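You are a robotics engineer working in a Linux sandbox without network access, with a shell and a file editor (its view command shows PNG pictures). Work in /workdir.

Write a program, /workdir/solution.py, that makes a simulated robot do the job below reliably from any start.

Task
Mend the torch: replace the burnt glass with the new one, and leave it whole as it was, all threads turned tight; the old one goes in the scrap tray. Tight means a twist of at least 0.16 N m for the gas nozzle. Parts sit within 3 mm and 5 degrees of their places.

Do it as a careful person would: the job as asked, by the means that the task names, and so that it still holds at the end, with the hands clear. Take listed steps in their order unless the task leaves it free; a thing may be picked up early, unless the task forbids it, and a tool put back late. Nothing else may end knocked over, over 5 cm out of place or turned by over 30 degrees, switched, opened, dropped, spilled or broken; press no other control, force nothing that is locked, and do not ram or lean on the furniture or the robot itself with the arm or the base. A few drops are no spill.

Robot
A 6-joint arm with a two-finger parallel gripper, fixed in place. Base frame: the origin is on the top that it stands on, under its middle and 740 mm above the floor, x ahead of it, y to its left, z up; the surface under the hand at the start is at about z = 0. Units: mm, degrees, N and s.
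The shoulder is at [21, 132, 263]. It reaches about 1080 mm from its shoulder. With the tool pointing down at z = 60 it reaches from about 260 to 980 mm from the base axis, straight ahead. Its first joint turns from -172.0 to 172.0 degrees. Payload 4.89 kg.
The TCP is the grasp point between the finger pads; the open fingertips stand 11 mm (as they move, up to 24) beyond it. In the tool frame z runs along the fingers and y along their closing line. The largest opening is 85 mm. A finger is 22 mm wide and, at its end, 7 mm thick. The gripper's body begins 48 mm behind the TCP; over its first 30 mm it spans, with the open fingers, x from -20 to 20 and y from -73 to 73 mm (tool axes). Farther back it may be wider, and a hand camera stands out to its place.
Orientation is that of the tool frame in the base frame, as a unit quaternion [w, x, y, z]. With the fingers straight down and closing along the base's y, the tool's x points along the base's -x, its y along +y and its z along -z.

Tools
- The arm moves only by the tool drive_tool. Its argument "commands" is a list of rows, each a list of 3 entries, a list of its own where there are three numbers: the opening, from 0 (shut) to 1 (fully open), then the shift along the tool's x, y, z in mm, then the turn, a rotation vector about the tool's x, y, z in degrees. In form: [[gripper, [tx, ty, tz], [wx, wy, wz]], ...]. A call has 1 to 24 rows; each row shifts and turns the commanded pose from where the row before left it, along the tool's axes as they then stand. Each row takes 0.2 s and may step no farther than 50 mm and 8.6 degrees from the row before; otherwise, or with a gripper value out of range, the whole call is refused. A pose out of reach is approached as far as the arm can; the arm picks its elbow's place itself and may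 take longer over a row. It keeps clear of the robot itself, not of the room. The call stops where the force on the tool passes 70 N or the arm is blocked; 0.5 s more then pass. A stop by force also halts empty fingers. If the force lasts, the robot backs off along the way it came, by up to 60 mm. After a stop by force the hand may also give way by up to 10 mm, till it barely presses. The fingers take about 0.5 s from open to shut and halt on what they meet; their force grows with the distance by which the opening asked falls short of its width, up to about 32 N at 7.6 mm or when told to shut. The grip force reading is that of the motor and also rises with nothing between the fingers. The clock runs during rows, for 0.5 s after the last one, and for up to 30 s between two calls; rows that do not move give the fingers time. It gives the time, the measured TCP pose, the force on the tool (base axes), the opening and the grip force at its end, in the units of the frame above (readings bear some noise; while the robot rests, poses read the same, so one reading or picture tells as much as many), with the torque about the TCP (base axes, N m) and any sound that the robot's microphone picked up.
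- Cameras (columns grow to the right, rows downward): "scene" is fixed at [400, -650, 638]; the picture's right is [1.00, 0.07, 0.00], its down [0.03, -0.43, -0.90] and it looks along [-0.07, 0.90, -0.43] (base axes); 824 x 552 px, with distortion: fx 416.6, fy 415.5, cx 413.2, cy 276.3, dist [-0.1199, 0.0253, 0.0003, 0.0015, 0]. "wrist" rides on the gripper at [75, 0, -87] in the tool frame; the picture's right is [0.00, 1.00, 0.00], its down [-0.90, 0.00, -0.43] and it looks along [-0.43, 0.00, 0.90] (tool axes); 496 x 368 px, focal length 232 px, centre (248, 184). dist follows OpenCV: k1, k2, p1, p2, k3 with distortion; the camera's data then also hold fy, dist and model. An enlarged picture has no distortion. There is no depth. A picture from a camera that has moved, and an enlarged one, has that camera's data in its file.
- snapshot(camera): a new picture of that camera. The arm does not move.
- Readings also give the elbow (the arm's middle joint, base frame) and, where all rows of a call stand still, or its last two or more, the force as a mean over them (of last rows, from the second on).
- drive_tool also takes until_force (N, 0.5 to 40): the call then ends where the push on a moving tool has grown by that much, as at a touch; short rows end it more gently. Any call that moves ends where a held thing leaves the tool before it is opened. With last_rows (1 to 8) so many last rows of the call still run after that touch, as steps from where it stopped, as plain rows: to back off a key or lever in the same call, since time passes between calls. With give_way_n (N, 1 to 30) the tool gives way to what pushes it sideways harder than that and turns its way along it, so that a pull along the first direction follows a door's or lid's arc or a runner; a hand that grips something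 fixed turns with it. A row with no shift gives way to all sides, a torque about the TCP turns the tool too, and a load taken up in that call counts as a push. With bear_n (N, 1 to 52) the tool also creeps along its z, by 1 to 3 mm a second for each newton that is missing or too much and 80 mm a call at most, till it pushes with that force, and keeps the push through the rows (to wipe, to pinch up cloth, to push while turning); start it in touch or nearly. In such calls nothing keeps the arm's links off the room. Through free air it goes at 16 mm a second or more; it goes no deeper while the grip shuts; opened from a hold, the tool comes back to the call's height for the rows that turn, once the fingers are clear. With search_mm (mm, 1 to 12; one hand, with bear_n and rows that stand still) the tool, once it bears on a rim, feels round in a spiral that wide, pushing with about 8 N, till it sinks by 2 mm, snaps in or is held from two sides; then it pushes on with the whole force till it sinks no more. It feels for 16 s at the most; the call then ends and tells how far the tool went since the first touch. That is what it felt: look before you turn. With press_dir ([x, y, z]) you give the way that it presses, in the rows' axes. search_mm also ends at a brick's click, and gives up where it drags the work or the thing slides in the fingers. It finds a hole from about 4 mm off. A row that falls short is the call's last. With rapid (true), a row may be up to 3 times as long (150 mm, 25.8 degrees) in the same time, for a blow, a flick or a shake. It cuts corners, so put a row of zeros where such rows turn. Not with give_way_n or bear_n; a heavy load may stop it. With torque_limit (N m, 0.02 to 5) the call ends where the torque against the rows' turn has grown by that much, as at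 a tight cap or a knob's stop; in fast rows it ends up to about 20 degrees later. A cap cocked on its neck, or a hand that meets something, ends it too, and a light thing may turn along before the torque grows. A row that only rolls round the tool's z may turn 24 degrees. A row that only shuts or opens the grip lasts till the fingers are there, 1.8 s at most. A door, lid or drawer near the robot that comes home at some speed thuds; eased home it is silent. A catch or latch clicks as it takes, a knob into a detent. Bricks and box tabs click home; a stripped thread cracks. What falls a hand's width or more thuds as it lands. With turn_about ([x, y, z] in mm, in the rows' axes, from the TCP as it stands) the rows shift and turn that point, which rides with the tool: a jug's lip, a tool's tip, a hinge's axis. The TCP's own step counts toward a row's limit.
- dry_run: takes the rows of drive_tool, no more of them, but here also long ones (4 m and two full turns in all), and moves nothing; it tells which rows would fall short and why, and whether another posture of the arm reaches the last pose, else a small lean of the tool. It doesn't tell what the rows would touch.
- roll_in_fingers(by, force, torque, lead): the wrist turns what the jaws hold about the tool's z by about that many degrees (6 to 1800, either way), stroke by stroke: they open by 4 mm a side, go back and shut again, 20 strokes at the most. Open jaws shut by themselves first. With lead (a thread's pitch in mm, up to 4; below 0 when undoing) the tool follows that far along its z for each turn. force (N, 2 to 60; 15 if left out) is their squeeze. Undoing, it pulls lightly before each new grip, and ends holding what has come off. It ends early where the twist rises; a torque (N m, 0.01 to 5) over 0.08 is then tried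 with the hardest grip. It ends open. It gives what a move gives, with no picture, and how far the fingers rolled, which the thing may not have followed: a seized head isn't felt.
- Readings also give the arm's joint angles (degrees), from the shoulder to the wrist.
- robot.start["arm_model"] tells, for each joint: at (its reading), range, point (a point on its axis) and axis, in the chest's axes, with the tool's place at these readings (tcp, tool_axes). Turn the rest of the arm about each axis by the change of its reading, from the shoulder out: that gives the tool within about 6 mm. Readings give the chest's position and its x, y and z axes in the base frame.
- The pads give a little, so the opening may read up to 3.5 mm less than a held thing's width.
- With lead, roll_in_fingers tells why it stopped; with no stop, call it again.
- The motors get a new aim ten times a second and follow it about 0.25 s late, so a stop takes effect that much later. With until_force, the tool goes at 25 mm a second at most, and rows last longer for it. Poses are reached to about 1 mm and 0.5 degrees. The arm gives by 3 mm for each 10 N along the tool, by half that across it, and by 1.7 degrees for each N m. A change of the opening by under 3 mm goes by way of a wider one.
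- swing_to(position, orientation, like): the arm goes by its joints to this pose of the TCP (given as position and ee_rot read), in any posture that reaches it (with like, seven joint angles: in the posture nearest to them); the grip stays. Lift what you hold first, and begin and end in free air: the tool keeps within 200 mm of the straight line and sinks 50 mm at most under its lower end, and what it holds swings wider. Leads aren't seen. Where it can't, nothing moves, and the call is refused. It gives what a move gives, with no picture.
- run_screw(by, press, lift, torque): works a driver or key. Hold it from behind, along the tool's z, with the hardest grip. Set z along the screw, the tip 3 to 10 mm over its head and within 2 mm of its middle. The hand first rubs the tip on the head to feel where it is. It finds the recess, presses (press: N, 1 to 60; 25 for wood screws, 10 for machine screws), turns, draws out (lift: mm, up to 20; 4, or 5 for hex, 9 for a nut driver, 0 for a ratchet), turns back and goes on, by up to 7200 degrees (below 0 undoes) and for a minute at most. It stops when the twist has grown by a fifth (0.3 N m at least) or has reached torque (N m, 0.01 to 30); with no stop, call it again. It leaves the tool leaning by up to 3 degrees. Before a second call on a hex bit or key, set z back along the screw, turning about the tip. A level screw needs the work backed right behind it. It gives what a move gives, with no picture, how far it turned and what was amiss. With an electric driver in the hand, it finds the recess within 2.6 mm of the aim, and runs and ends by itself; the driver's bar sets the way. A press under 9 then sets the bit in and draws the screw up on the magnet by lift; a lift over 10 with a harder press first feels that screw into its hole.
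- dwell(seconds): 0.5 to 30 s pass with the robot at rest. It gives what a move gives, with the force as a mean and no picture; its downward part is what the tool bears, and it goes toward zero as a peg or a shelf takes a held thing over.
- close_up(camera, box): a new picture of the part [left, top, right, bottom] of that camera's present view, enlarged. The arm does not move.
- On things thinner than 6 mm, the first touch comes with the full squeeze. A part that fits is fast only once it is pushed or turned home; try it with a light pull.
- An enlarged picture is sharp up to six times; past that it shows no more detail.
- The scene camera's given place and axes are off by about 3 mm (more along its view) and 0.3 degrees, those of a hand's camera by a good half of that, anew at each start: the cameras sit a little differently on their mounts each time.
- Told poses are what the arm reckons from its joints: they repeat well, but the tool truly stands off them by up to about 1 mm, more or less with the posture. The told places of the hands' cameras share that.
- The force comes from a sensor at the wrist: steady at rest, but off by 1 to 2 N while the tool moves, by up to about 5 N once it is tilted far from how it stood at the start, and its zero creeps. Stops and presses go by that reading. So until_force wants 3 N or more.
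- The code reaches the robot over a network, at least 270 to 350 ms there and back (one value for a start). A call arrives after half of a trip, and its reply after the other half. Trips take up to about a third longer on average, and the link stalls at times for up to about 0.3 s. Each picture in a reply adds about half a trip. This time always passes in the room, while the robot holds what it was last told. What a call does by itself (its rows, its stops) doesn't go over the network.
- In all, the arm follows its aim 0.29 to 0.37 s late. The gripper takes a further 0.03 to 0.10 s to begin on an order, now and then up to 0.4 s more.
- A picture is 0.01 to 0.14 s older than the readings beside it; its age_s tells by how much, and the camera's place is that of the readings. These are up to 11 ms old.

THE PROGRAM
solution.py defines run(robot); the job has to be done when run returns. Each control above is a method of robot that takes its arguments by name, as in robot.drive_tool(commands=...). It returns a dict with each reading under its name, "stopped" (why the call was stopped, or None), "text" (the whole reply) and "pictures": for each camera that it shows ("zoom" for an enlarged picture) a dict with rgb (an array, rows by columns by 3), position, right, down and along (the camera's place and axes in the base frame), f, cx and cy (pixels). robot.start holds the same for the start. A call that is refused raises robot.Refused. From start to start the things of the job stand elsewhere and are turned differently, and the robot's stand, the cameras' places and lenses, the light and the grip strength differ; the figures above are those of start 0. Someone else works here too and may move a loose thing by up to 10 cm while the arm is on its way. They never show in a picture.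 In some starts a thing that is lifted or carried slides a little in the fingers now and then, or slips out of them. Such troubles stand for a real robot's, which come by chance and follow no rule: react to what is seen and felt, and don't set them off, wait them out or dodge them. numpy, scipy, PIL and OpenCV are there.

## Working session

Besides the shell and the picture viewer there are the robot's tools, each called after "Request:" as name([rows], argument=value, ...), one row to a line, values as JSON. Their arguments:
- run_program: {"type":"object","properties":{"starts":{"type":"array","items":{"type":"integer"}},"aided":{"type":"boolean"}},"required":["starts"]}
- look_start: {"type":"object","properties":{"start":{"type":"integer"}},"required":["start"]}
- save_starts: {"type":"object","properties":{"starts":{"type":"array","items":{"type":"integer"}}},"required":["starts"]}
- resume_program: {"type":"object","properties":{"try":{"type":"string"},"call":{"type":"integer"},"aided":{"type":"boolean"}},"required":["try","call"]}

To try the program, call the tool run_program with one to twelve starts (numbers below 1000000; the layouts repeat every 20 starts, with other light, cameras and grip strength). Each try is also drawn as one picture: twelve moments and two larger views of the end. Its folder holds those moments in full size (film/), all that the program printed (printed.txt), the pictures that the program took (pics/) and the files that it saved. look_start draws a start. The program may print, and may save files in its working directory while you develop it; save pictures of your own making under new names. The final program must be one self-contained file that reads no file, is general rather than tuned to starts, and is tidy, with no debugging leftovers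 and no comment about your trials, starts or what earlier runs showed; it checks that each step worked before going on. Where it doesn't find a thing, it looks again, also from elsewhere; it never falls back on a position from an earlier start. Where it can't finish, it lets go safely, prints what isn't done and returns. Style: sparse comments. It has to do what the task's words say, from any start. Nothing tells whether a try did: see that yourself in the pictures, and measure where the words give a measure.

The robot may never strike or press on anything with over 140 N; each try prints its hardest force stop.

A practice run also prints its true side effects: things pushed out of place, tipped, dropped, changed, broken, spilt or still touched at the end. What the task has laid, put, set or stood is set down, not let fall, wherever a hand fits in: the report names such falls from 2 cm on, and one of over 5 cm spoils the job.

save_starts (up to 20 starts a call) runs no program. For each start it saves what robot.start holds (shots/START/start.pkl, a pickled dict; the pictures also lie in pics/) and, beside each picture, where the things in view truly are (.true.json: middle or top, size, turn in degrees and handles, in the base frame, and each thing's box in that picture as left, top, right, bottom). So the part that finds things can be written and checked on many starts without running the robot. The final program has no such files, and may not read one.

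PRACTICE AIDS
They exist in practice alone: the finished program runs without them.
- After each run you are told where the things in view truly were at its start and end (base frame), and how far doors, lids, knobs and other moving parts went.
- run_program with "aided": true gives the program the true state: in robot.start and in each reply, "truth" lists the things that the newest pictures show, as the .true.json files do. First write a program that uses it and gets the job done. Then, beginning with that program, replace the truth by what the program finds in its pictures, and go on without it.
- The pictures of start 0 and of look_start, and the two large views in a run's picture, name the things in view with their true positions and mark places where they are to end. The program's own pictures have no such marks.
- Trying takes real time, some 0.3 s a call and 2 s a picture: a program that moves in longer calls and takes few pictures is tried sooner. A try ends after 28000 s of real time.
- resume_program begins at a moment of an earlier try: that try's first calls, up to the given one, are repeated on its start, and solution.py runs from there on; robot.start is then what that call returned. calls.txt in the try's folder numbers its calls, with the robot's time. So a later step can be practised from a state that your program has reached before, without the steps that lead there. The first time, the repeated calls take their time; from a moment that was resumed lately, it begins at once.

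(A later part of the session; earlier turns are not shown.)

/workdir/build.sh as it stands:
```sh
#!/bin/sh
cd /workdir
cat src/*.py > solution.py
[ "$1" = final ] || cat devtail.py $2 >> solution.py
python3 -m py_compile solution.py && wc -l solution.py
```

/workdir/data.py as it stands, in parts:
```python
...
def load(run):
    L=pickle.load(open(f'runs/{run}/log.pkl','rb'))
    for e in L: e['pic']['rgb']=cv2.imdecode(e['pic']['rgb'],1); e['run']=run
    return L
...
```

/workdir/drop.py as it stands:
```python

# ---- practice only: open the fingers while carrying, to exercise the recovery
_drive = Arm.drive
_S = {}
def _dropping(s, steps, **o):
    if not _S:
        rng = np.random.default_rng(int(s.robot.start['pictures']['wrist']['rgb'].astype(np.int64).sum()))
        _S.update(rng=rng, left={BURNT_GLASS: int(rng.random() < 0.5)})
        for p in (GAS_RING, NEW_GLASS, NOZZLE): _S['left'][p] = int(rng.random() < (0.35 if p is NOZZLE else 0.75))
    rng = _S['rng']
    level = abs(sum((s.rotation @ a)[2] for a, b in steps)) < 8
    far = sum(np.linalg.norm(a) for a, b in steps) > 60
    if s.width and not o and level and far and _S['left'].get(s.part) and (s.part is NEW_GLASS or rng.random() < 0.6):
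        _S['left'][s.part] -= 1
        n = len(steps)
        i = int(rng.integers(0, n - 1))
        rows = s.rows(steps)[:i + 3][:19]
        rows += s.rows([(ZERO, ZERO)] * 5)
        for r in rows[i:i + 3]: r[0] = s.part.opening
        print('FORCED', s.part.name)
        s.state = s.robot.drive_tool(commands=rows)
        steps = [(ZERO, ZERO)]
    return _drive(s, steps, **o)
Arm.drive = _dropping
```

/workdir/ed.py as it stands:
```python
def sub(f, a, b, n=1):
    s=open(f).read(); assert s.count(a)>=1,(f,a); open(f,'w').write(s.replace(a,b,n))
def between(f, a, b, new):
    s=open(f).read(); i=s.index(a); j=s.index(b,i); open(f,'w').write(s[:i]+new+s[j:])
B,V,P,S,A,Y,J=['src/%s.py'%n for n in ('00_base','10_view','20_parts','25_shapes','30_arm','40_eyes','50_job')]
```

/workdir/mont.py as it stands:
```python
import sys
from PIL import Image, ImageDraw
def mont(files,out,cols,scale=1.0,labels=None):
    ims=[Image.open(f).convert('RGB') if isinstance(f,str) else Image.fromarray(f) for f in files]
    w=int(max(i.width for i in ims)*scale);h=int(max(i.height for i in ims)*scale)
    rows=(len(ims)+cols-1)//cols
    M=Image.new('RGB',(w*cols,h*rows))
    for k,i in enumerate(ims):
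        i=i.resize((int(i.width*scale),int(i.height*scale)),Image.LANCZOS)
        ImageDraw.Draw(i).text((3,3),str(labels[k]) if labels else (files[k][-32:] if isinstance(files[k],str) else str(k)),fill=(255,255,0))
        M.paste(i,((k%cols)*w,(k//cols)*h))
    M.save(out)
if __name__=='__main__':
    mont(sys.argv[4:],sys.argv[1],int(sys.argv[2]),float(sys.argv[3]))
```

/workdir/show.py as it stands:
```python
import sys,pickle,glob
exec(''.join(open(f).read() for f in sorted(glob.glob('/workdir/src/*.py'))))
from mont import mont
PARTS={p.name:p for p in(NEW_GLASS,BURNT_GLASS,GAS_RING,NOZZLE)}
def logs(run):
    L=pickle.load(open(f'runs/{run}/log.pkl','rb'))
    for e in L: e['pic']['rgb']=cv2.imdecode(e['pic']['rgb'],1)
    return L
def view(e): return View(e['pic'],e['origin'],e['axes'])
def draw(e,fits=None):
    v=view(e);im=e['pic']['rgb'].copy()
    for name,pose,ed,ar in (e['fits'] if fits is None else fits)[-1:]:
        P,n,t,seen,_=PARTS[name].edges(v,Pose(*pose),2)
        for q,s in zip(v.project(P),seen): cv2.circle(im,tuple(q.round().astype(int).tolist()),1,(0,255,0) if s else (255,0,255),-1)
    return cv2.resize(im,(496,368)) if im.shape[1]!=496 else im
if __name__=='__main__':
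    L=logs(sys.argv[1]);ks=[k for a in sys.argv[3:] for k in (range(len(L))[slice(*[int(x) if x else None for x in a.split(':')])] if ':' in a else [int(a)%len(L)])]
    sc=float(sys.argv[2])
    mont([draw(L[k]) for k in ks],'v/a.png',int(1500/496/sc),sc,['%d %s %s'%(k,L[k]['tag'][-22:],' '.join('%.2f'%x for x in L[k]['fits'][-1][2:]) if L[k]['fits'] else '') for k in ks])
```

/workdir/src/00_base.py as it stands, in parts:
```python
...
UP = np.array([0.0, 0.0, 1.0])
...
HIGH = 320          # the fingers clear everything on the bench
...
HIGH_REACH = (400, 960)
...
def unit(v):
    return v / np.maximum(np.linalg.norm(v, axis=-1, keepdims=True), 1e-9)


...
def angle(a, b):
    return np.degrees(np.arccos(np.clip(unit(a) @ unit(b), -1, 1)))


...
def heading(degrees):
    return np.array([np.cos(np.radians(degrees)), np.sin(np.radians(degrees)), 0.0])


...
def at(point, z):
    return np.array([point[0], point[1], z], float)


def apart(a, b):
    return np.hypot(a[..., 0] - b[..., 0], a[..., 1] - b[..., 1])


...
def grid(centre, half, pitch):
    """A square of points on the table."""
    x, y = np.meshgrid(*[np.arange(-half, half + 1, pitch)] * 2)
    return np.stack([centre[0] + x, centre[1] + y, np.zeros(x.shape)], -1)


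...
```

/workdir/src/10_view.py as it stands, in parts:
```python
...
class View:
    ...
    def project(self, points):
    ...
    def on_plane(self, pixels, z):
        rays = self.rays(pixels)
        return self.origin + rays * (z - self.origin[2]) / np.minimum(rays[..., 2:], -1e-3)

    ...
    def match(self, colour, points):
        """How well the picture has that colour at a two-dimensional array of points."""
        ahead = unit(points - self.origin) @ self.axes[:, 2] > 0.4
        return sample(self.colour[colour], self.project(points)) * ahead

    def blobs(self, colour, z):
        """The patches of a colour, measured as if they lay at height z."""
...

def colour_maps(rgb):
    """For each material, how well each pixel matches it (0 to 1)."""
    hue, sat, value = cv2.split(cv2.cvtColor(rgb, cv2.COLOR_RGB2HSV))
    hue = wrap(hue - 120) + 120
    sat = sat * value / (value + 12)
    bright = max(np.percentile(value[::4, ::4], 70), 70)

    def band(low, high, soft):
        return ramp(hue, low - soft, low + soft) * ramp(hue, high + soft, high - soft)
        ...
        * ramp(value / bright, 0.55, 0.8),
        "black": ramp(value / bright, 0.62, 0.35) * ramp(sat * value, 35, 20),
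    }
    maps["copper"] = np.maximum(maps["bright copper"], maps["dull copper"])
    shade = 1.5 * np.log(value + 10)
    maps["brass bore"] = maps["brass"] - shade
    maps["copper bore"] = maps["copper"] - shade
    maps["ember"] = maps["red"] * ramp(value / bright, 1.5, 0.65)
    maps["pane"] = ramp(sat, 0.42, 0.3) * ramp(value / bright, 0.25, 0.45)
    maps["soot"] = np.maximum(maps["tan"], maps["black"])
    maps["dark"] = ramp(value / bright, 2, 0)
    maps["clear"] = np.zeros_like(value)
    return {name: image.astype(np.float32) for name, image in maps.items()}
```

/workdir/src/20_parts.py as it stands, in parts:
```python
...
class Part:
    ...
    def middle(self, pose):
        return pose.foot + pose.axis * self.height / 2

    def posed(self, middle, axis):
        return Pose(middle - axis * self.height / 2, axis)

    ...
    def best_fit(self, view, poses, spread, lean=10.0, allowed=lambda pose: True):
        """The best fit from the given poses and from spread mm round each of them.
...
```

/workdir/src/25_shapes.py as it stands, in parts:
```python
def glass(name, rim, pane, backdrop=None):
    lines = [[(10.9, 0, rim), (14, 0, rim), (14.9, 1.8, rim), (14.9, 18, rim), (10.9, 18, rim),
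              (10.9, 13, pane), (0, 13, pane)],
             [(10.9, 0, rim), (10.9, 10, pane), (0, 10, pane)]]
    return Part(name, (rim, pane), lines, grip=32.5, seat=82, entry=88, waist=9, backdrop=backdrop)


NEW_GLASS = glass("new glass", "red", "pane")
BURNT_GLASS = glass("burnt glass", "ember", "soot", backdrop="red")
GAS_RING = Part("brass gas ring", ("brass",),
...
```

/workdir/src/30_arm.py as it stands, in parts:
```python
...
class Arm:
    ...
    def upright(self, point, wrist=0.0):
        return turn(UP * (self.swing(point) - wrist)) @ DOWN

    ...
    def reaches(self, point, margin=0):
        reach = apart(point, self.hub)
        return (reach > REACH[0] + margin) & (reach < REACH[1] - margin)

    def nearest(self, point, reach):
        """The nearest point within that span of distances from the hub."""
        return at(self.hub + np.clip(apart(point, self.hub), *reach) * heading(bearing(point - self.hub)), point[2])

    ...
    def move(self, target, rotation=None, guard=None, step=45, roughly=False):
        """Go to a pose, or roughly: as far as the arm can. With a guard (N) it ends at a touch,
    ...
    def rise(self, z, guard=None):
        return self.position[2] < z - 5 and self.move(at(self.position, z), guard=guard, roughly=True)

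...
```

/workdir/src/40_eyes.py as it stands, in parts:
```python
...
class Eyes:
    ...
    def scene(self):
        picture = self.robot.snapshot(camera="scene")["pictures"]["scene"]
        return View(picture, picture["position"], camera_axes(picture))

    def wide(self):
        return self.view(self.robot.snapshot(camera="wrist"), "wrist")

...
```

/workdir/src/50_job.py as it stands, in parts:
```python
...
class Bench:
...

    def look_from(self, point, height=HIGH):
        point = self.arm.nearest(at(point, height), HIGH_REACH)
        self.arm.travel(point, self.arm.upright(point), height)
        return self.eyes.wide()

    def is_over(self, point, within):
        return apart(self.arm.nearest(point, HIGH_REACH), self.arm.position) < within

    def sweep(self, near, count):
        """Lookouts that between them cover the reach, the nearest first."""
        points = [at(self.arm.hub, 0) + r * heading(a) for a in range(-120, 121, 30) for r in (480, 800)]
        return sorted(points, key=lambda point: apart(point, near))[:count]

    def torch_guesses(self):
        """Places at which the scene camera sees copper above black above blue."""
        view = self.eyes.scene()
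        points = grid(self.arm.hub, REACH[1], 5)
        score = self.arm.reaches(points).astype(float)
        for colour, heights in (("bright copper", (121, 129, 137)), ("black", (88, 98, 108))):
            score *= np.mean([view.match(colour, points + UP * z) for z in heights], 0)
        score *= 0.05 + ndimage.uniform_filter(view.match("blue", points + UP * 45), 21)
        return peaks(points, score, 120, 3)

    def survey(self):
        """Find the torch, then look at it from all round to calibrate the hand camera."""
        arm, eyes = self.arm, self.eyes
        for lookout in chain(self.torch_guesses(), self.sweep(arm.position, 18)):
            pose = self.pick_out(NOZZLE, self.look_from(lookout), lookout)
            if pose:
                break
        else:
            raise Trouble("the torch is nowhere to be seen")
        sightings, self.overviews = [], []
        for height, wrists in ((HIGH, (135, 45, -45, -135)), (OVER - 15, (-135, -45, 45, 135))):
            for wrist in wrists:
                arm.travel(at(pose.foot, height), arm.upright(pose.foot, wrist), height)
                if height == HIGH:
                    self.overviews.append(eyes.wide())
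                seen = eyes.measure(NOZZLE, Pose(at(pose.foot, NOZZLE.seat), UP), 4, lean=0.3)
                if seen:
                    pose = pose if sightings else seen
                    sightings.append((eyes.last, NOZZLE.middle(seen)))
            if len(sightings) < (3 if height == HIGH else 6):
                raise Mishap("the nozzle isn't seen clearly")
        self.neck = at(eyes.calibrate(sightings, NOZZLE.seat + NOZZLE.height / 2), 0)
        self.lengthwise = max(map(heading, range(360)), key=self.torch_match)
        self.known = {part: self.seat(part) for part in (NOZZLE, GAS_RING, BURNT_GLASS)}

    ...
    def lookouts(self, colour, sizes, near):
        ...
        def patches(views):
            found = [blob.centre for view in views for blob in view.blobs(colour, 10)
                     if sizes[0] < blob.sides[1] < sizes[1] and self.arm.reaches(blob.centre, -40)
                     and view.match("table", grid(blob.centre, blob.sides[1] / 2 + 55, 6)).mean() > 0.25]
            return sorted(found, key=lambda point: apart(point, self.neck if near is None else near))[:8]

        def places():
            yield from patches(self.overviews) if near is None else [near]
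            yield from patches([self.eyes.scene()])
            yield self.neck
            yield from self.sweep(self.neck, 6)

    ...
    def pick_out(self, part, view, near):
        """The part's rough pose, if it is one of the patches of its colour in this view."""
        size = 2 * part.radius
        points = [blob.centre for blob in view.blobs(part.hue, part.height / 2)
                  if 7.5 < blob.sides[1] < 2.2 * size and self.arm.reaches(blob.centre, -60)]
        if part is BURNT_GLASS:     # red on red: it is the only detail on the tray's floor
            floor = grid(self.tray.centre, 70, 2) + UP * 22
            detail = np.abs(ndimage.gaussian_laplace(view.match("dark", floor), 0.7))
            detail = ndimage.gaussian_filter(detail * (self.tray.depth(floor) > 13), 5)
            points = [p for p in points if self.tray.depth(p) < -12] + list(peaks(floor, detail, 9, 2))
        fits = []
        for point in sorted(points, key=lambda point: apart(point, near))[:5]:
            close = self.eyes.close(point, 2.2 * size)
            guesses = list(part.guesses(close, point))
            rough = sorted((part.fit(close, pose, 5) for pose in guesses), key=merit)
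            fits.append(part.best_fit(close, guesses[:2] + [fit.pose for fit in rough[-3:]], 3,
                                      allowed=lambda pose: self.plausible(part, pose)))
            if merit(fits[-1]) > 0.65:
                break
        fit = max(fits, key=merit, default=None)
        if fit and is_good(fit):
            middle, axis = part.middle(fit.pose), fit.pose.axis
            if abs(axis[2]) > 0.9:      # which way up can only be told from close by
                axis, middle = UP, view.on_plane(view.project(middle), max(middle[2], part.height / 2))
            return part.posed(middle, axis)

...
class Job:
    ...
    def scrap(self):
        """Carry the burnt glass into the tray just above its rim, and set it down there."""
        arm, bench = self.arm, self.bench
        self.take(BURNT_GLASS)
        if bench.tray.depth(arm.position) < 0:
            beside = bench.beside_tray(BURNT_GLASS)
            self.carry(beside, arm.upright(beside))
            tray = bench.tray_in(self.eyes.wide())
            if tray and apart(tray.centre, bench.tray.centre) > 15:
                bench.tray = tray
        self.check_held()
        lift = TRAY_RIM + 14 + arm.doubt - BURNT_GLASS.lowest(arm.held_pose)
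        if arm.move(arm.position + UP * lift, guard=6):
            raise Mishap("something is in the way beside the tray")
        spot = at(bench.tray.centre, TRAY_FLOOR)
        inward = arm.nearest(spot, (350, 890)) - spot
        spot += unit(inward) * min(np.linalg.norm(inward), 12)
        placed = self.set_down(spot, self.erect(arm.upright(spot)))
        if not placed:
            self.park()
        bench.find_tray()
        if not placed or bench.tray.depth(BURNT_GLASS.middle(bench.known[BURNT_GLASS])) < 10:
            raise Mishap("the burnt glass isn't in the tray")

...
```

```bash
cd /workdir && grep "passed its limit\|blocked" runs/028_start54/log.txt | cut -c1-130; python3 show.py 028_start54 0.75 26 27 31 45 43 62 57 63 && cp v/a.png v/b.png && python3 show.py 028_start65 0.75 35 41 42 43 46 49 50 52
```

```text
142 256.1 find/look_from/travel/move 14  [529.4, 628.6, 321.0] j7 0.0 F [-0.7, -2.3, 1.2] Tz 0.1 w 46.2 {'stopped in row 13': 'the
184 323.3 find/look_from/travel/move 14  [527.9, 628.7, 320.9] j7 -0.6 F [-1.0, -2.0, 1.2] Tz 0.15 w 46.2 {'stopped in row 13': 't
232 399.2 find/look_from/travel/move 14  [528.3, 628.2, 319.8] j7 0.1 F [-1.2, -4.3, -1.3] Tz 0.22 w 46.2 {'stopped in row 13': 't
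276 470.5 find/look_from/travel/move 14  [528.7, 640.9, 325.9] j7 -5.6 F [-1.3, -0.9, 0.8] Tz -0.04 w 46.2 {'stopped in row 13': '
```

View /workdir/v/b.png

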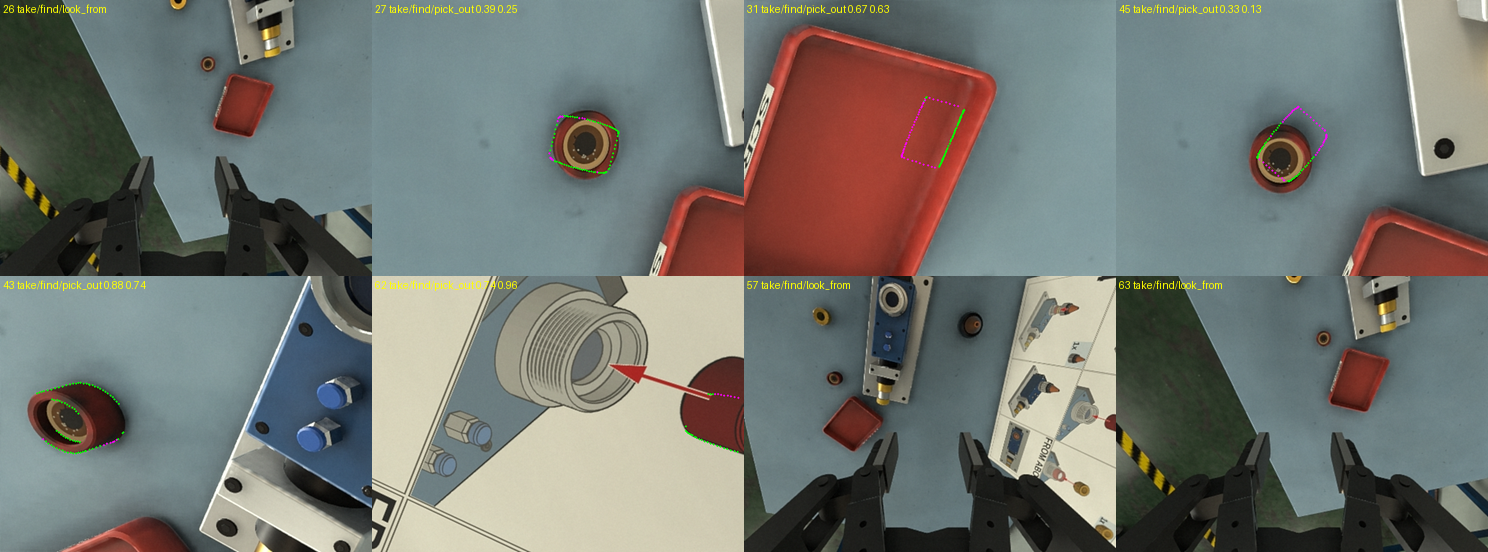

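View /workdir/v/a.png

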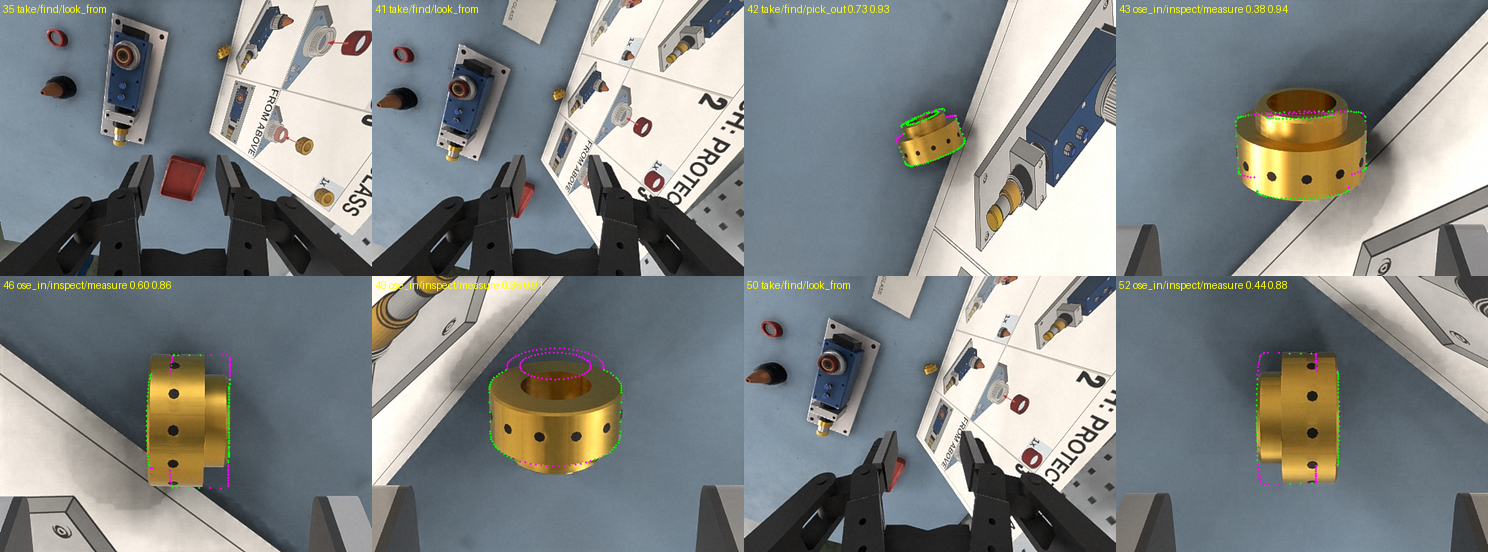

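```bash
cd /workdir && cat > t20.py <<'EOF'
from show import *
L=logs('028_start54'); p=BURNT_GLASS
for k in (27,35,45,51,54,58,64,66):
    v=view(L[k]); t=np.array(L[k]['truth']['burnt glass']['centre'])
    f=p.best_fit(v,[p.posed(t,UP)],3)
    w=max(j for j in range(k) if 'look_from' in L[j]['tag']); wv=view(L[w])
    bl=[(b.centre[:2].round().tolist(),b.sides.round().tolist()) for b in wv.blobs('ember',9) if apart(b.centre,t)<40]
    b2=[(b.centre[:2].round().tolist(),b.sides.round().tolist()) for b in wv.blobs('red',9) if apart(b.centre,t)<40]
    print(k,p.middle(f.pose).round(1),'%.0f e %.2f a %.2f'%(angle(f.pose.axis,UP),f.edges,f.area),bl,b2)
v=view(L[27]); c=v.project(np.array([548,34,9.])).astype(int); sl=np.s_[c[1]-60:c[1]+60,c[0]-60:c[0]+60]
g=lambda a:np.repeat(np.clip(a[sl]*255,0,255).astype(np.uint8)[...,None],3,2)
from PIL import Image
Image.fromarray(np.hstack([L[27]['pic']['rgb'][sl]]+[g(v.colour[m]) for m in ('ember','soot','red','tan')])).resize((1200,240)).save('v/a.png')
hsv=cv2.cvtColor(v.rgb,cv2.COLOR_RGB2HSV); print(hsv[c[1],c[0]-52:c[0]:3].round(2).T.round(2))
EOF
python3 t20.py
```

```text
27 [547.5  34.5  10.1] 1 e 0.93 a 0.65 [([560.0, 42.0], [2.0, 12.0]), ([541.0, 23.0], [2.0, 11.0]), ([544.0, 48.0], [3.0, 16.0])] [([560.0, 42.0], [2.0, 12.0]), ([541.0, 23.0], [2.0, 11.0]), ([544.0, 48.0], [3.0, 16.0])]
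35 [547.5  34.8   7.3] 4 e 0.85 a 0.69 [([550.0, 43.0], [11.0, 27.0]), ([543.0, 22.0], [6.0, 22.0])] [([550.0, 43.0], [11.0, 27.0]), ([543.0, 22.0], [6.0, 22.0])]
45 [547.3  34.6   9.4] 1 e 0.94 a 0.66 [([540.0, 46.0], [1.0, 9.0])] [([540.0, 46.0], [1.0, 9.0])]
51 [544.3  33.    0.7] 14 e 0.85 a 0.77 [([551.0, 21.0], [1.0, 5.0]), ([554.0, 42.0], [11.0, 27.0]), ([543.0, 21.0], [1.0, 6.0])] [([551.0, 21.0], [1.0, 5.0]), ([554.0, 42.0], [11.0, 27.0]), ([543.0, 21.0], [1.0, 6.0])]
54 [546.8  34.3   8.4] 1 e 0.94 a 0.72 [([539.0, 39.0], [13.0, 24.0])] [([539.0, 39.0], [13.0, 24.0])]
58 [546.9  34.9   8.6] 1 e 0.92 a 0.69 [([546.0, 19.0], [3.0, 16.0]), ([542.0, 44.0], [11.0, 25.0])] [([546.0, 19.0], [3.0, 16.0]), ([542.0, 44.0], [11.0, 25.0])]
64 [547.8  34.7  10.1] 1 e 0.93 a 0.66 [([540.0, 24.0], [2.0, 12.0]), ([551.0, 46.0], [9.0, 26.0])] [([540.0, 24.0], [2.0, 12.0]), ([551.0, 46.0], [9.0, 26.0])]
66 [547.4  35.    9.3] 1 e 0.99 a 0.66 [([541.0, 47.0], [1.0, 11.0])] [([541.0, 47.0], [1.0, 11.0])]
[[1.8915e+02 1.8787e+02 1.8835e+02 1.8727e+02 7.7900e+00 7.2600e+00
  6.8200e+00 6.7200e+00 1.3820e+01 3.3650e+01 3.5120e+01 2.9440e+01
  2.9650e+01 2.9660e+01 3.4660e+01 4.2520e+01 4.3010e+01 4.2550e+01]
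 [1.5000e-01 1.5000e-01 1.5000e-01 1.2000e-01 2.5000e-01 5.5000e-01
  6.6000e-01 6.6000e-01 7.2000e-01 4.8000e-01 4.8000e-01 6.2000e-01
  6.0000e-01 5.3000e-01 3.6000e-01 2.4000e-01 2.1000e-01 2.3000e-01]
 [1.2542e+02 1.1879e+02 1.1354e+02 1.0972e+02 8.0280e+01 1.1746e+02
  1.1206e+02 1.1269e+02 9.0370e+01 1.6121e+02 1.5554e+02 7.7260e+01
  7.9520e+01 7.9260e+01 4.2770e+01 4.2600e+01 4.0630e+01 4.1930e+01]]
```

View /workdir/v/a.png

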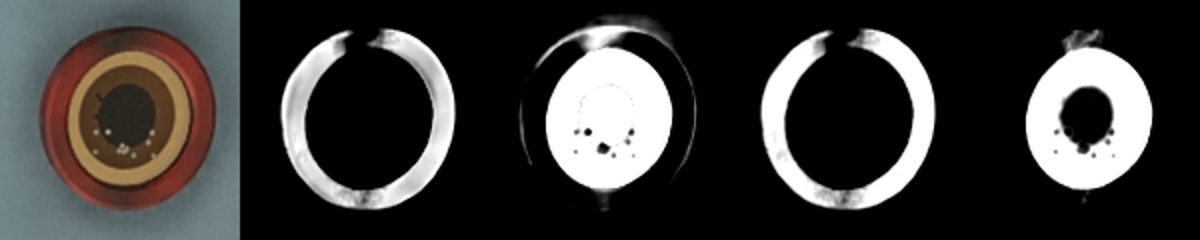

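```bash
cd /workdir && python3 - <<'EOF'
from ed import *
sub(V, '''    maps["pane"] =''', '''    maps["rust"] = np.minimum(maps["red"] + maps["tan"], 1)
    maps["pane"] =''')
sub(S, 'def glass(name, rim, pane, backdrop=None):', 'def glass(name, rim, pane, **looks):')
sub(S, 'backdrop=backdrop)', '**looks)')
sub(S, '"ember", "soot", backdrop="red")', '"ember", "soot", hue="rust", backdrop="red")')
between(J, '    def look_from(self, point, height=HIGH):', '    def is_over', '''    def look_from(self, point):
        """A picture from high up. Away from the torch there may be walls: the hand feels its way."""
        arm = self.arm
        point = arm.nearest(at(point, HIGH), HIGH_REACH)
        guard = 10 if self.neck is None or apart(point, self.neck) > 280 else None
        arm.rise(HIGH)
        start = arm.position
        if arm.move(point, arm.upright(point), guard, roughly=True):
            arm.move(arm.position + 30 * unit(start - arm.position), arm.rotation, roughly=True)
        return self.eyes.wide()

''')
between(J, '    def sweep(self, near, count):', '    def torch_guesses', '''    def sweep(self, views, near, count):
        """Lookouts over open table that between them cover the reach, the nearest first."""
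        points = [at(self.arm.hub, 0) + r * heading(a) for a in range(-120, 121, 20) for r in (480, 800)]
        points = [point for point in points if table_round(views, point, 100) > 0.7]
        return sorted(points, key=lambda point: apart(point, near))[:count]

''')
sub(J, '''    def torch_guesses(self):
        """Places at which the scene camera sees copper above black above blue."""
        view = self.eyes.scene()
''', '''    def torch_guesses(self, view):
        """Places at which a view from the side shows copper above black above blue."""
''')
sub(J, '''        arm, eyes = self.arm, self.eyes
        for lookout in chain(self.torch_guesses(), self.sweep(arm.position, 18)):''', '''        arm, eyes, scene = self.arm, self.eyes, self.eyes.scene()
        for lookout in chain(self.torch_guesses(scene), self.sweep([scene], arm.position, 20)):''')
sub(J, '''                     and view.match("table", grid(blob.centre, blob.sides[1] / 2 + 55, 6)).mean() > 0.25]''',
'''                     and table_round([view], blob.centre, blob.sides[1] / 2 + 55) > 0.25]''')
sub(J, 'yield from self.sweep(self.neck, 6)', 'yield from self.sweep(self.overviews, self.neck, 6)')
sub(J, '''                  if 7.5 < blob.sides[1] < 2.2 * size and self.arm.reaches(blob.centre, -60)]''',
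'''                  if 7.5 < blob.sides[1] < 2.2 * size and self.arm.reaches(blob.centre, -60)
                  and table_round([view], blob.centre, 120) > 0.15]''')
sub(V, '''def colour_maps(rgb):''', '''def table_round(views, point, half):
    """The share of a square round the point in which any of the views shows table."""
    return np.max([view.match("table", grid(point, half, 6)) for view in views], 0).mean()


def colour_maps(rgb):''')
EOF
cat > t21.py <<'EOF'
# recall of candidates in wide views; share of table round true parts and round false patches
from show import *
import glob
from collections import defaultdict
miss=defaultdict(list); tab=defaultdict(list); false=defaultdict(list)
for d in sorted(glob.glob('runs/02[0128]_start*')):
    run=d[5:]
    try: L=logs(run)
    except Exception: continue
    for k,e in enumerate(L):
        if 'look_from' not in e['tag'] or 'find_tray' in e['tag']: continue
        v=view(e)
        for p in PARTS.values():
            t=e['truth'].get(p.name)
            nxt=[f for x in L[k+1:k+2] for f in x['fits']]
            if not t or not nxt or nxt[0][0]!=p.name: continue
            c=np.array(t['centre'])
            if apart(c,v.origin)>200: continue
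            bl=[b for b in v.blobs(p.hue,p.height/2) if 7.5<b.sides[1]<4.4*p.radius]
            q=v.on_plane(v.project(c),p.height/2)
            dd=min([apart(b.centre,q) for b in bl],default=99)
            miss[p.name].append((round(float(dd)),run,k)); tab[p.name].append((round(float(table_round([v],q,120)),2),run,k))
            false[p.name]+=[float(table_round([v],b.centre,120)) for b in bl if apart(b.centre,q)>40]
for n in miss:
    print(n,len(miss[n]),'miss',[m[0] for m in sorted(miss[n])[-14:]],'table',sorted(tab[n])[:4],'false kept %.2f'%np.mean(np.array(false[n])>0.15))
print([m for m in miss['burnt glass'] if m[0]>6])
EOF
python3 t21.py
```

```text
gas nozzle 142 miss [16, 16, 16, 16, 17, 17, 17, 17, 17, 17, 17, 17, 17, 19] table [(0.49, '028_start65', 18), (0.5, '022_start51', 18), (0.57, '020_start34', 61), (0.63, '022_start53', 1)] false kept 0.77
new glass 101 miss [2, 2, 2, 2, 2, 2, 3, 3, 3, 3, 3, 9, 258, 405] table [(0.1, '022_start40', 44), (0.24, '020_start27', 29), (0.37, '021_start34', 29), (0.38, '020_start41', 30)] false kept 0.36
brass gas ring 93 miss [2, 2, 2, 2, 2, 2, 2, 3, 3, 3, 3, 3, 3, 3] table [(0.44, '021_start33', 25), (0.45, '021_start33', 28), (0.47, '021_start33', 23), (0.47, '028_start65', 35)] false kept 0.74
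burnt glass 53 miss [110, 110, 114, 114, 135, 138, 138, 147, 166, 182, 186, 198, 436, 781] table [(0.34, '028_start54', 103), (0.35, '028_start54', 48), (0.35, '028_start54', 69), (0.37, '028_start54', 184)] false kept 0.73
[(138, '021_start22', 26), (138, '021_start22', 33), (135, '021_start22', 45), (436, '021_start22', 50), (781, '022_start40', 37), (98, '022_start42', 26), (110, '022_start44', 27), (147, '022_start44', 30), (198, '022_start45', 39), (186, '022_start46', 26), (182, '022_start46', 31), (114, '022_start50', 26), (110, '022_start51', 47), (99, '022_start52', 26), (166, '022_start52', 28), (66, '022_start53', 27), (110, '022_start53', 30), (114, '022_start53', 33)]
```

```bash
cd /workdir && sed -i "s/print(\[m for m in miss\['burnt glass'\] if m\[0\]>6\])/print([m for m in miss['new glass'] if m[0]>6])/" t21.py && python3 t21.py | tail -1; python3 - <<'EOF'
import sys; sys.argv=['x']
from show import *
ims=[]
for run,k in (('022_start40',44),('020_start27',29),('021_start34',29)):
    e=logs(run)[k]; v=view(e); im=e['pic']['rgb'].copy(); c=v.project(np.array(e['truth']['new glass']['centre'])).astype(int)
    cv2.circle(im,tuple(c.tolist()),14,(0,255,0),1); ims.append(np.vstack([im,np.repeat((v.colour['table']*255).astype(np.uint8)[...,None],3,2)]))
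from PIL import Image
Image.fromarray(np.hstack(ims)).resize((1116,552)).save('v/a.png')
EOF
```

```text
[(405, '020_start27', 29), (9, '021_start34', 29), (258, '022_start40', 44)]
```

View /workdir/v/a.png

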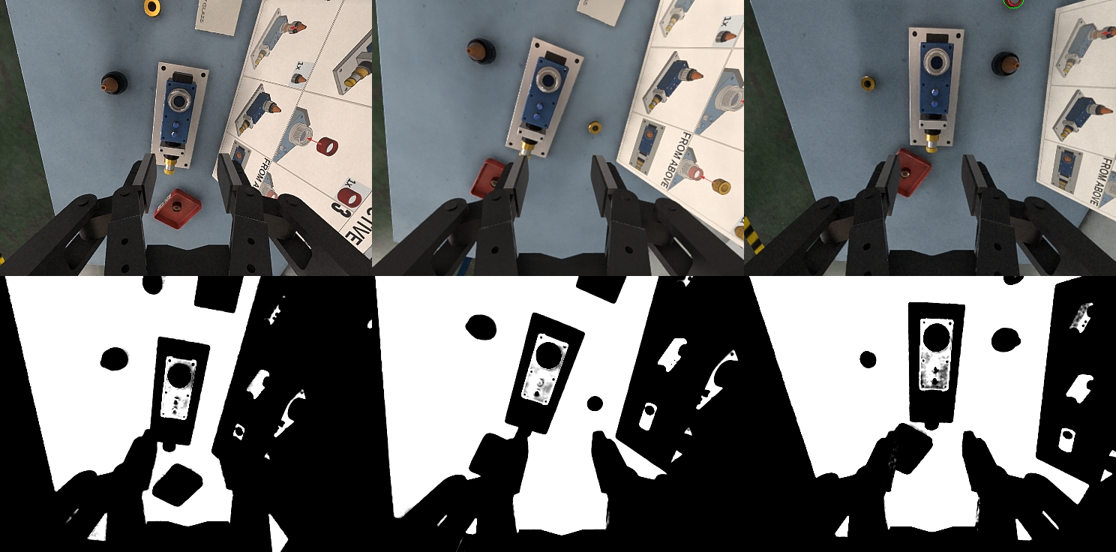

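```bash
cd /workdir && ./build.sh dev drop.py
```

```text
1401 solution.py
```

Request:
run_program(starts=[54,61,64,66,67,68,69,70,72,74,79,80], aided=true)

```text
start 54: the program ran to its end; ended at 483 s after 241 calls; force stops 0; side effects: none; picture: runs/029_start54/film.png
truly, at the start (base frame, mm): new glass middle [257.0, 294.0, 9.0], turned -49.0 degrees; gas nozzle middle [370.0, 155.0, 116.0], turned 0.0 degrees; scrap top [660.0, 85.0, 4.0], turned -31.0 degrees; leaflet middle [456.0, 518.0, 133.0], turned 12.0 degrees
truly, at the end (base frame, mm): gas nozzle middle [370.0, 155.0, 116.0], turned -49.0 degrees; burnt glass middle [659.0, 84.0, 13.0], turned -21.0 degrees; scrap top [660.0, 85.0, 4.0], turned -31.0 degrees; scrap tray middle [660.0, 85.0, 13.0], turned -31.0 degrees; leaflet middle [456.0, 518.0, 133.0], turned 12.0 degrees
FORCED burnt glass
While putting the burnt glass in the scrap tray: the burnt glass slipped out of the fingers.
The torch is mended.
calls 241 pics 60 real 596

start 61: the program ran to its end; ended at 896 s after 449 calls; force stops 0; side effects: none; picture: runs/029_start61/film.png
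truly, at the start (base frame, mm): new glass middle [367.0, 184.0, 9.0], turned -123.0 degrees; gas nozzle middle [470.0, 205.0, 116.0], turned 0.0 degrees; scrap top [786.0, 230.0, 4.0], turned -27.0 degrees; leaflet middle [410.0, 539.0, 133.0], turned -11.0 degrees; swab carton middle [-20.0, 590.0, 23.0], turned 7.0 degrees
truly, at the end (base frame, mm): gas nozzle middle [470.0, 205.0, 116.0], turned -127.0 degrees; burnt glass middle [786.0, 230.0, 13.0], turned -8.0 degrees; scrap top [786.0, 230.0, 4.0], turned -27.0 degrees; leaflet middle [410.0, 539.0, 133.0], turned -11.0 degrees; scrap tray middle [786.0, 230.0, 13.0], turned -27.0 degrees
FORCED gas nozzle
While taking off the gas nozzle: the gas nozzle slipped out of the fingers.
While taking off the gas nozzle: the gas nozzle slipped out of the fingers.
While taking off the gas nozzle: the gas nozzle slipped out of the fingers.
FORCED burnt glass
While putting the burnt glass in the scrap tray: the burnt glass slipped out of the fingers.
FORCED new glass
While fitting the new glass: the new glass slipped out of the fingers.
While fitting the new glass: the new glass slipped out of the fingers.
FORCED brass gas ring
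While fitting the gas ring: the brass gas ring slipped out of the fingers.
While fitting the gas ring: the brass gas ring slipped out of the fingers.
While screwing the gas nozzle tight: the gas nozzle slipped in the fingers.
While screwing the gas nozzle tight: the gas nozzle slipped in the fingers.
The torch is mended.
calls 449 pics 124 real 1051

start 64: the program ran to its end; ended at 490 s after 229 calls; force stops 0; side effects: none; picture: runs/029_start64/film.png
truly, at the start (base frame, mm): new glass middle [305.0, 134.0, 9.0], turned -101.0 degrees; gas nozzle middle [570.0, 255.0, 116.0], turned 0.0 degrees; scrap top [890.0, 303.0, 4.0], turned 33.0 degrees
truly, at the end (base frame, mm): gas nozzle middle [570.0, 255.0, 116.0], turned 30.0 degrees; burnt glass middle [889.0, 303.0, 13.0], turned -2.0 degrees; scrap top [890.0, 303.0, 4.0], turned 33.0 degrees; leaflet middle [541.0, 583.0, 133.0], turned 11.0 degrees; scrap tray middle [890.0, 303.0, 13.0], turned 33.0 degrees
FORCED brass gas ring
While taking off the gas ring: the brass gas ring slipped out of the fingers.
The torch is mended.
calls 229 pics 60 real 619

start 66: the program ran to its end; ended at 642 s after 321 calls; force stops 0; side effects: none; picture: runs/029_start66/film.png
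truly, at the start (base frame, mm): new glass middle [298.0, 332.0, 9.0], turned -41.0 degrees; gas nozzle middle [470.0, 155.0, 116.0], turned 0.0 degrees; scrap top [779.0, 284.0, 4.0], turned -18.0 degrees; leaflet middle [492.0, 495.0, 133.0], turned 6.0 degrees
truly, at the end (base frame, mm): gas nozzle middle [470.0, 155.0, 116.0], turned 1.0 degrees; burnt glass middle [779.0, 284.0, 13.0], turned 8.0 degrees; scrap top [779.0, 284.0, 4.0], turned -18.0 degrees; leaflet middle [492.0, 495.0, 133.0], turned 6.0 degrees
FORCED new glass
While fitting the new glass: the new glass slipped out of the fingers.
FORCED brass gas ring
While fitting the gas ring: the brass gas ring slipped out of the fingers.
The torch is mended.
calls 321 pics 85 real 783

start 67: the program ran to its end; ended at 637 s after 310 calls; force stops 0; side effects: none; picture: runs/029_start67/film.png
truly, at the start (base frame, mm): new glass middle [213.0, 299.0, 13.0], turned -54.0 degrees; gas nozzle middle [420.0, 255.0, 116.0], turned 0.0 degrees; scrap top [745.0, 199.0, 4.0], turned -11.0 degrees; leaflet middle [340.0, 535.0, 133.0], turned 15.0 degrees; scrap tray middle [745.0, 199.0, 13.0], turned -11.0 degrees
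truly, at the end (base frame, mm): gas nozzle middle [420.0, 255.0, 116.0], turned 64.0 degrees; burnt glass middle [745.0, 199.0, 13.0], turned -12.0 degrees; scrap top [745.0, 199.0, 4.0], turned -11.0 degrees; leaflet middle [340.0, 535.0, 133.0], turned 15.0 degrees
FORCED gas nozzle
While taking off the gas nozzle: the gas nozzle slipped out of the fingers.
While taking off the gas ring: the brass gas ring slipped out of the fingers.
The torch is mended.
calls 310 pics 77 real 775

start 68: the program ran to its end; ended at 699 s after 349 calls; force stops 0; side effects: none; picture: runs/029_start68/film.png
truly, at the start (base frame, mm): new glass middle [438.0, 397.0, 9.0], turned 56.0 degrees; gas nozzle middle [570.0, 255.0, 116.0], turned 0.0 degrees; scrap top [901.0, 369.0, 4.0], turned 30.0 degrees
truly, at the end (base frame, mm): gas nozzle middle [570.0, 255.0, 116.0], turned 31.0 degrees; burnt glass middle [890.0, 364.0, 13.0], turned 1.0 degrees; scrap top [901.0, 369.0, 4.0], turned 30.0 degrees; leaflet middle [581.0, 606.0, 133.0], turned -7.0 degrees
While fitting the new glass: the new glass isn't between the fingers.
While fitting the new glass: the new glass slipped out of the fingers.
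FORCED new glass
While fitting the new glass: the new glass slipped out of the fingers.
The torch is mended.
calls 349 pics 87 real 842

start 69: the program ran to its end; ended at 531 s after 258 calls; force stops 0; side effects: none; picture: runs/029_start69/film.png
truly, at the start (base frame, mm): new glass middle [508.0, 60.0, 9.0], turned 119.0 degrees; gas nozzle middle [420.0, 255.0, 116.0], turned 0.0 degrees; scrap top [723.0, 338.0, 4.0], turned -6.0 degrees
truly, at the end (base frame, mm): gas nozzle middle [420.0, 255.0, 116.0], turned -25.0 degrees; burnt glass middle [723.0, 338.0, 13.0], turned 0.0 degrees; scrap top [723.0, 338.0, 4.0], turned -6.0 degrees; leaflet middle [344.0, 536.0, 133.0], turned -11.0 degrees; scrap tray middle [723.0, 338.0, 13.0], turned -6.0 degrees
FORCED gas nozzle
While taking off the gas nozzle: the gas nozzle slipped out of the fingers.
FORCED new glass
While fitting the new glass: the new glass slipped out of the fingers.
The torch is mended.
calls 258 pics 66 real 678

start 70: the program ran to its end; ended at 388 s after 162 calls; force stops 0; side effects: none; picture: runs/029_start70/film.png
truly, at the start (base frame, mm): new glass middle [405.0, 332.0, 9.0], turned -40.0 degrees; gas nozzle middle [520.0, 255.0, 116.0], turned 0.0 degrees; scrap top [843.0, 254.0, 4.0], turned 31.0 degrees; leaflet middle [522.0, 494.0, 133.0], turned 2.0 degrees
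truly, at the end (base frame, mm): new glass middle [405.0, 332.0, 9.0], turned -40.0 degrees; brass gas ring middle [178.0, 785.0, 12.0], turned 29.0 degrees; gas nozzle middle [520.0, 110.0, 36.0], turned 11.0 degrees; burnt glass middle [520.0, 255.0, 91.0], turned 0.0 degrees; scrap top [843.0, 254.0, 4.0], turned 31.0 degrees; swab carton middle [30.0, 640.0, 23.0], turned 7.0 degrees; leaflet middle [522.0, 494.0, 133.0], turned 2.0 degrees
FORCED brass gas ring
While taking off the gas ring: the brass gas ring slipped out of the fingers.
Gave up taking off the gas ring: the brass gas ring is nowhere to be seen.
Not done: taking off the gas ring; putting the burnt glass in the scrap tray; fitting the new glass; fitting the gas ring; screwing the gas nozzle tight.
calls 162 pics 84 real 559

start 72: the program ran to its end; ended at 521 s after 249 calls; force stops 0; side effects: none; picture: runs/029_start72/film.png
truly, at the start (base frame, mm): new glass middle [548.0, 399.0, 9.0], turned -83.0 degrees; gas nozzle middle [570.0, 255.0, 116.0], turned 0.0 degrees; scrap top [865.0, 406.0, 4.0], turned -17.0 degrees
truly, at the end (base frame, mm): gas nozzle middle [570.0, 255.0, 116.0], turned 25.0 degrees; burnt glass middle [854.0, 401.0, 13.0], turned -32.0 degrees; scrap top [865.0, 406.0, 4.0], turned -17.0 degrees; leaflet middle [512.0, 576.0, 133.0], turned -1.0 degrees
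While taking off the gas nozzle: the gas nozzle slipped in the fingers.
FORCED burnt glass
While putting the burnt glass in the scrap tray: the burnt glass slipped out of the fingers.
The torch is mended.
calls 249 pics 65 real 651

start 74: the program ran to its end; ended at 1103 s after 590 calls; force stops 0; side effects: none; picture: runs/029_start74/film.png
truly, at the start (base frame, mm): new glass middle [257.0, 295.0, 9.0], turned -49.0 degrees; gas nozzle middle [370.0, 155.0, 116.0], turned 0.0 degrees; scrap top [660.0, 85.0, 4.0], turned -31.0 degrees; leaflet middle [455.0, 518.0, 133.0], turned 12.0 degrees
truly, at the end (base frame, mm): new glass middle [370.0, 155.0, 91.0], turned 169.0 degrees; brass gas ring middle [528.0, 325.0, 9.0], turned 4.0 degrees; gas nozzle middle [370.0, 300.0, 36.0], turned 22.0 degrees; burnt glass middle [659.0, 85.0, 13.0], turned -5.0 degrees; scrap top [660.0, 85.0, 4.0], turned -31.0 degrees; scrap tray middle [660.0, 85.0, 13.0], turned -31.0 degrees; leaflet middle [848.0, 492.0, 133.0], turned 40.0 degrees
FORCED burnt glass
While putting the burnt glass in the scrap tray: the burnt glass slipped out of the fingers.
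While fitting the new glass: the new glass slipped out of the fingers.
FORCED new glass
While fitting the new glass: the new glass slipped out of the fingers.
FORCED brass gas ring
While fitting the gas ring: the brass gas ring slipped out of the fingers.
Gave up fitting the gas ring: the brass gas ring doesn't stay upright.
Not done: fitting the gas ring; screwing the gas nozzle tight.
calls 590 pics 217 real 1300

start 79: the program ran to its end; ended at 944 s after 447 calls; force stops 1, the hardest at 70 N; side effects: lh ring on the floor; picture: runs/029_start79/film.png
truly, at the start (base frame, mm): new glass middle [181.0, -888.0, 9.0], turned 41.0 degrees; gas nozzle middle [245.0, -630.0, 116.0], turned 90.0 degrees; scrap top [292.0, -303.0, 4.0], turned 104.0 degrees; leaflet middle [-102.0, -505.0, 133.0], turned 72.0 degrees
truly, at the end (base frame, mm): new glass middle [181.0, -888.0, 9.0], turned 41.0 degrees; brass gas ring middle [1649.0, 185.0, -725.0], turned 36.0 degrees; gas nozzle middle [100.0, -630.0, 36.0], turned 107.0 degrees; burnt glass middle [245.0, -630.0, 91.0], turned 90.0 degrees; scrap top [292.0, -303.0, 4.0], turned 104.0 degrees; scrap tray middle [292.0, -303.0, 13.0], turned 104.0 degrees; leaflet middle [-102.0, -505.0, 133.0], turned 72.0 degrees
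FORCED brass gas ring
While taking off the gas ring: the brass gas ring slipped out of the fingers.
While taking off the gas ring: a finger met something beside the brass gas ring.
While taking off the gas ring: the hand met something.
While taking off the gas ring: the hand met something.
Gave up taking off the gas ring: the brass gas ring is nowhere to be seen.
Not done: taking off the gas ring; putting the burnt glass in the scrap tray; fitting the new glass; fitting the gas ring; screwing the gas nozzle tight.
calls 447 pics 256 real 1168

start 80: the program ran to its end; ended at 456 s after 208 calls; force stops 0; side effects: none; picture: runs/029_start80/film.png
truly, at the start (base frame, mm): new glass middle [322.0, 162.0, 9.0], turned -28.0 degrees; gas nozzle middle [570.0, 205.0, 116.0], turned 0.0 degrees; scrap top [928.0, 248.0, 4.0], turned -28.0 degrees
truly, at the end (base frame, mm): gas nozzle middle [570.0, 205.0, 116.0], turned 26.0 degrees; burnt glass middle [916.0, 245.0, 13.0], turned -1.0 degrees; scrap top [928.0, 248.0, 4.0], turned -28.0 degrees; leaflet middle [577.0, 426.0, 133.0], turned 0.0 degrees
The torch is mended.
calls 208 pics 55 real 592
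```

```bash
cd /workdir && python3 - <<'EOF'
import pickle
for run in ('029_start74','029_start79','029_start70'):
    L=pickle.load(open(f'runs/{run}/log.pkl','rb')); print(run); last={}
    for k,e in enumerate(L):
        for n in ('brass gas ring','leaflet'):
            t=e['truth'].get(n)
            if t:
                c=t['centre']
                if n not in last or max(abs(a-b) for a,b in zip(c,last[n][0]))>8 or abs(t.get('tilt',0)-last[n][1])>10:
                    print(' ',k,'call',e['n'],n[:7],[int(x) for x in c],t.get('tilt'),e['tag'][-28:]); last[n]=(c,t.get('tilt',0))
EOF
```

```text
029_start74
  0 call 1 leaflet [455, 518, 133] 0 run/mend/attempt
  6 call 10 brass g [370, 155, 103] 0 attempt/survey/measure
  22 call 75 brass g [426, 10, 133] 0 take_off/park/check_held
  24 call 85 brass g [425, 10, 9] 0 find/inspect/measure
  61 call 202 leaflet [795, 499, 133] 0 right/set_down/check_held
  86 call 298 brass g [343, 2, 9] 180 sits/inspect/measure
  94 call 320 brass g [343, 2, 20] 180 take/right/check_held
  95 call 333 brass g [518, 313, 15] 90 take/find/look_from
  95 call 333 leaflet [831, 488, 133] 0 take/find/look_from
  101 call 346 brass g [518, 313, 27] 90 take/right/check_held
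  102 call 351 brass g [520, 325, 49] 30 right/set_down/check_held
  103 call 355 brass g [425, 9, 140] 90 right/park/check_held
  105 call 364 brass g [444, 26, 15] 90 take/find/look_from
  120 call 388 brass g [445, 26, 26] 90 take/right/check_held
  121 call 394 brass g [520, 325, 38] 30 right/set_down/check_held
  122 call 398 brass g [426, 9, 137] 90 right/park/check_held
  124 call 407 brass g [422, 8, 15] 90 take/find/look_from
  149 call 447 brass g [422, 8, 27] 90 take/right/check_held
  150 call 453 brass g [520, 325, 29] 21 right/set_down/check_held
  151 call 457 brass g [427, 8, 139] 81 right/park/check_held
  153 call 466 brass g [400, -7, 15] 90 take/find/look_from
  165 call 487 brass g [401, -8, 27] 90 take/right/check_held
  166 call 494 brass g [521, 325, 27] 30 right/set_down/check_held
  167 call 498 brass g [427, 9, 140] 90 right/park/check_held
  169 call 507 brass g [439, 22, 15] 90 take/find/look_from
  216 call 578 brass g [439, 22, 27] 90 take/right/check_held
029_start79
  0 call 1 leaflet [-102, -505, 133] 0 run/mend/attempt
  6 call 10 brass g [245, -630, 103] 0 attempt/survey/measure
  22 call 80 brass g [1649, 185, -725] 90 take/find/look_from
029_start70
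  0 call 1 leaflet [522, 494, 133] 0 run/mend/attempt
  4 call 7 brass g [520, 255, 103] 0 attempt/survey/measure
  23 call 82 brass g [178, 785, 12] 32 take/find/look_from
```

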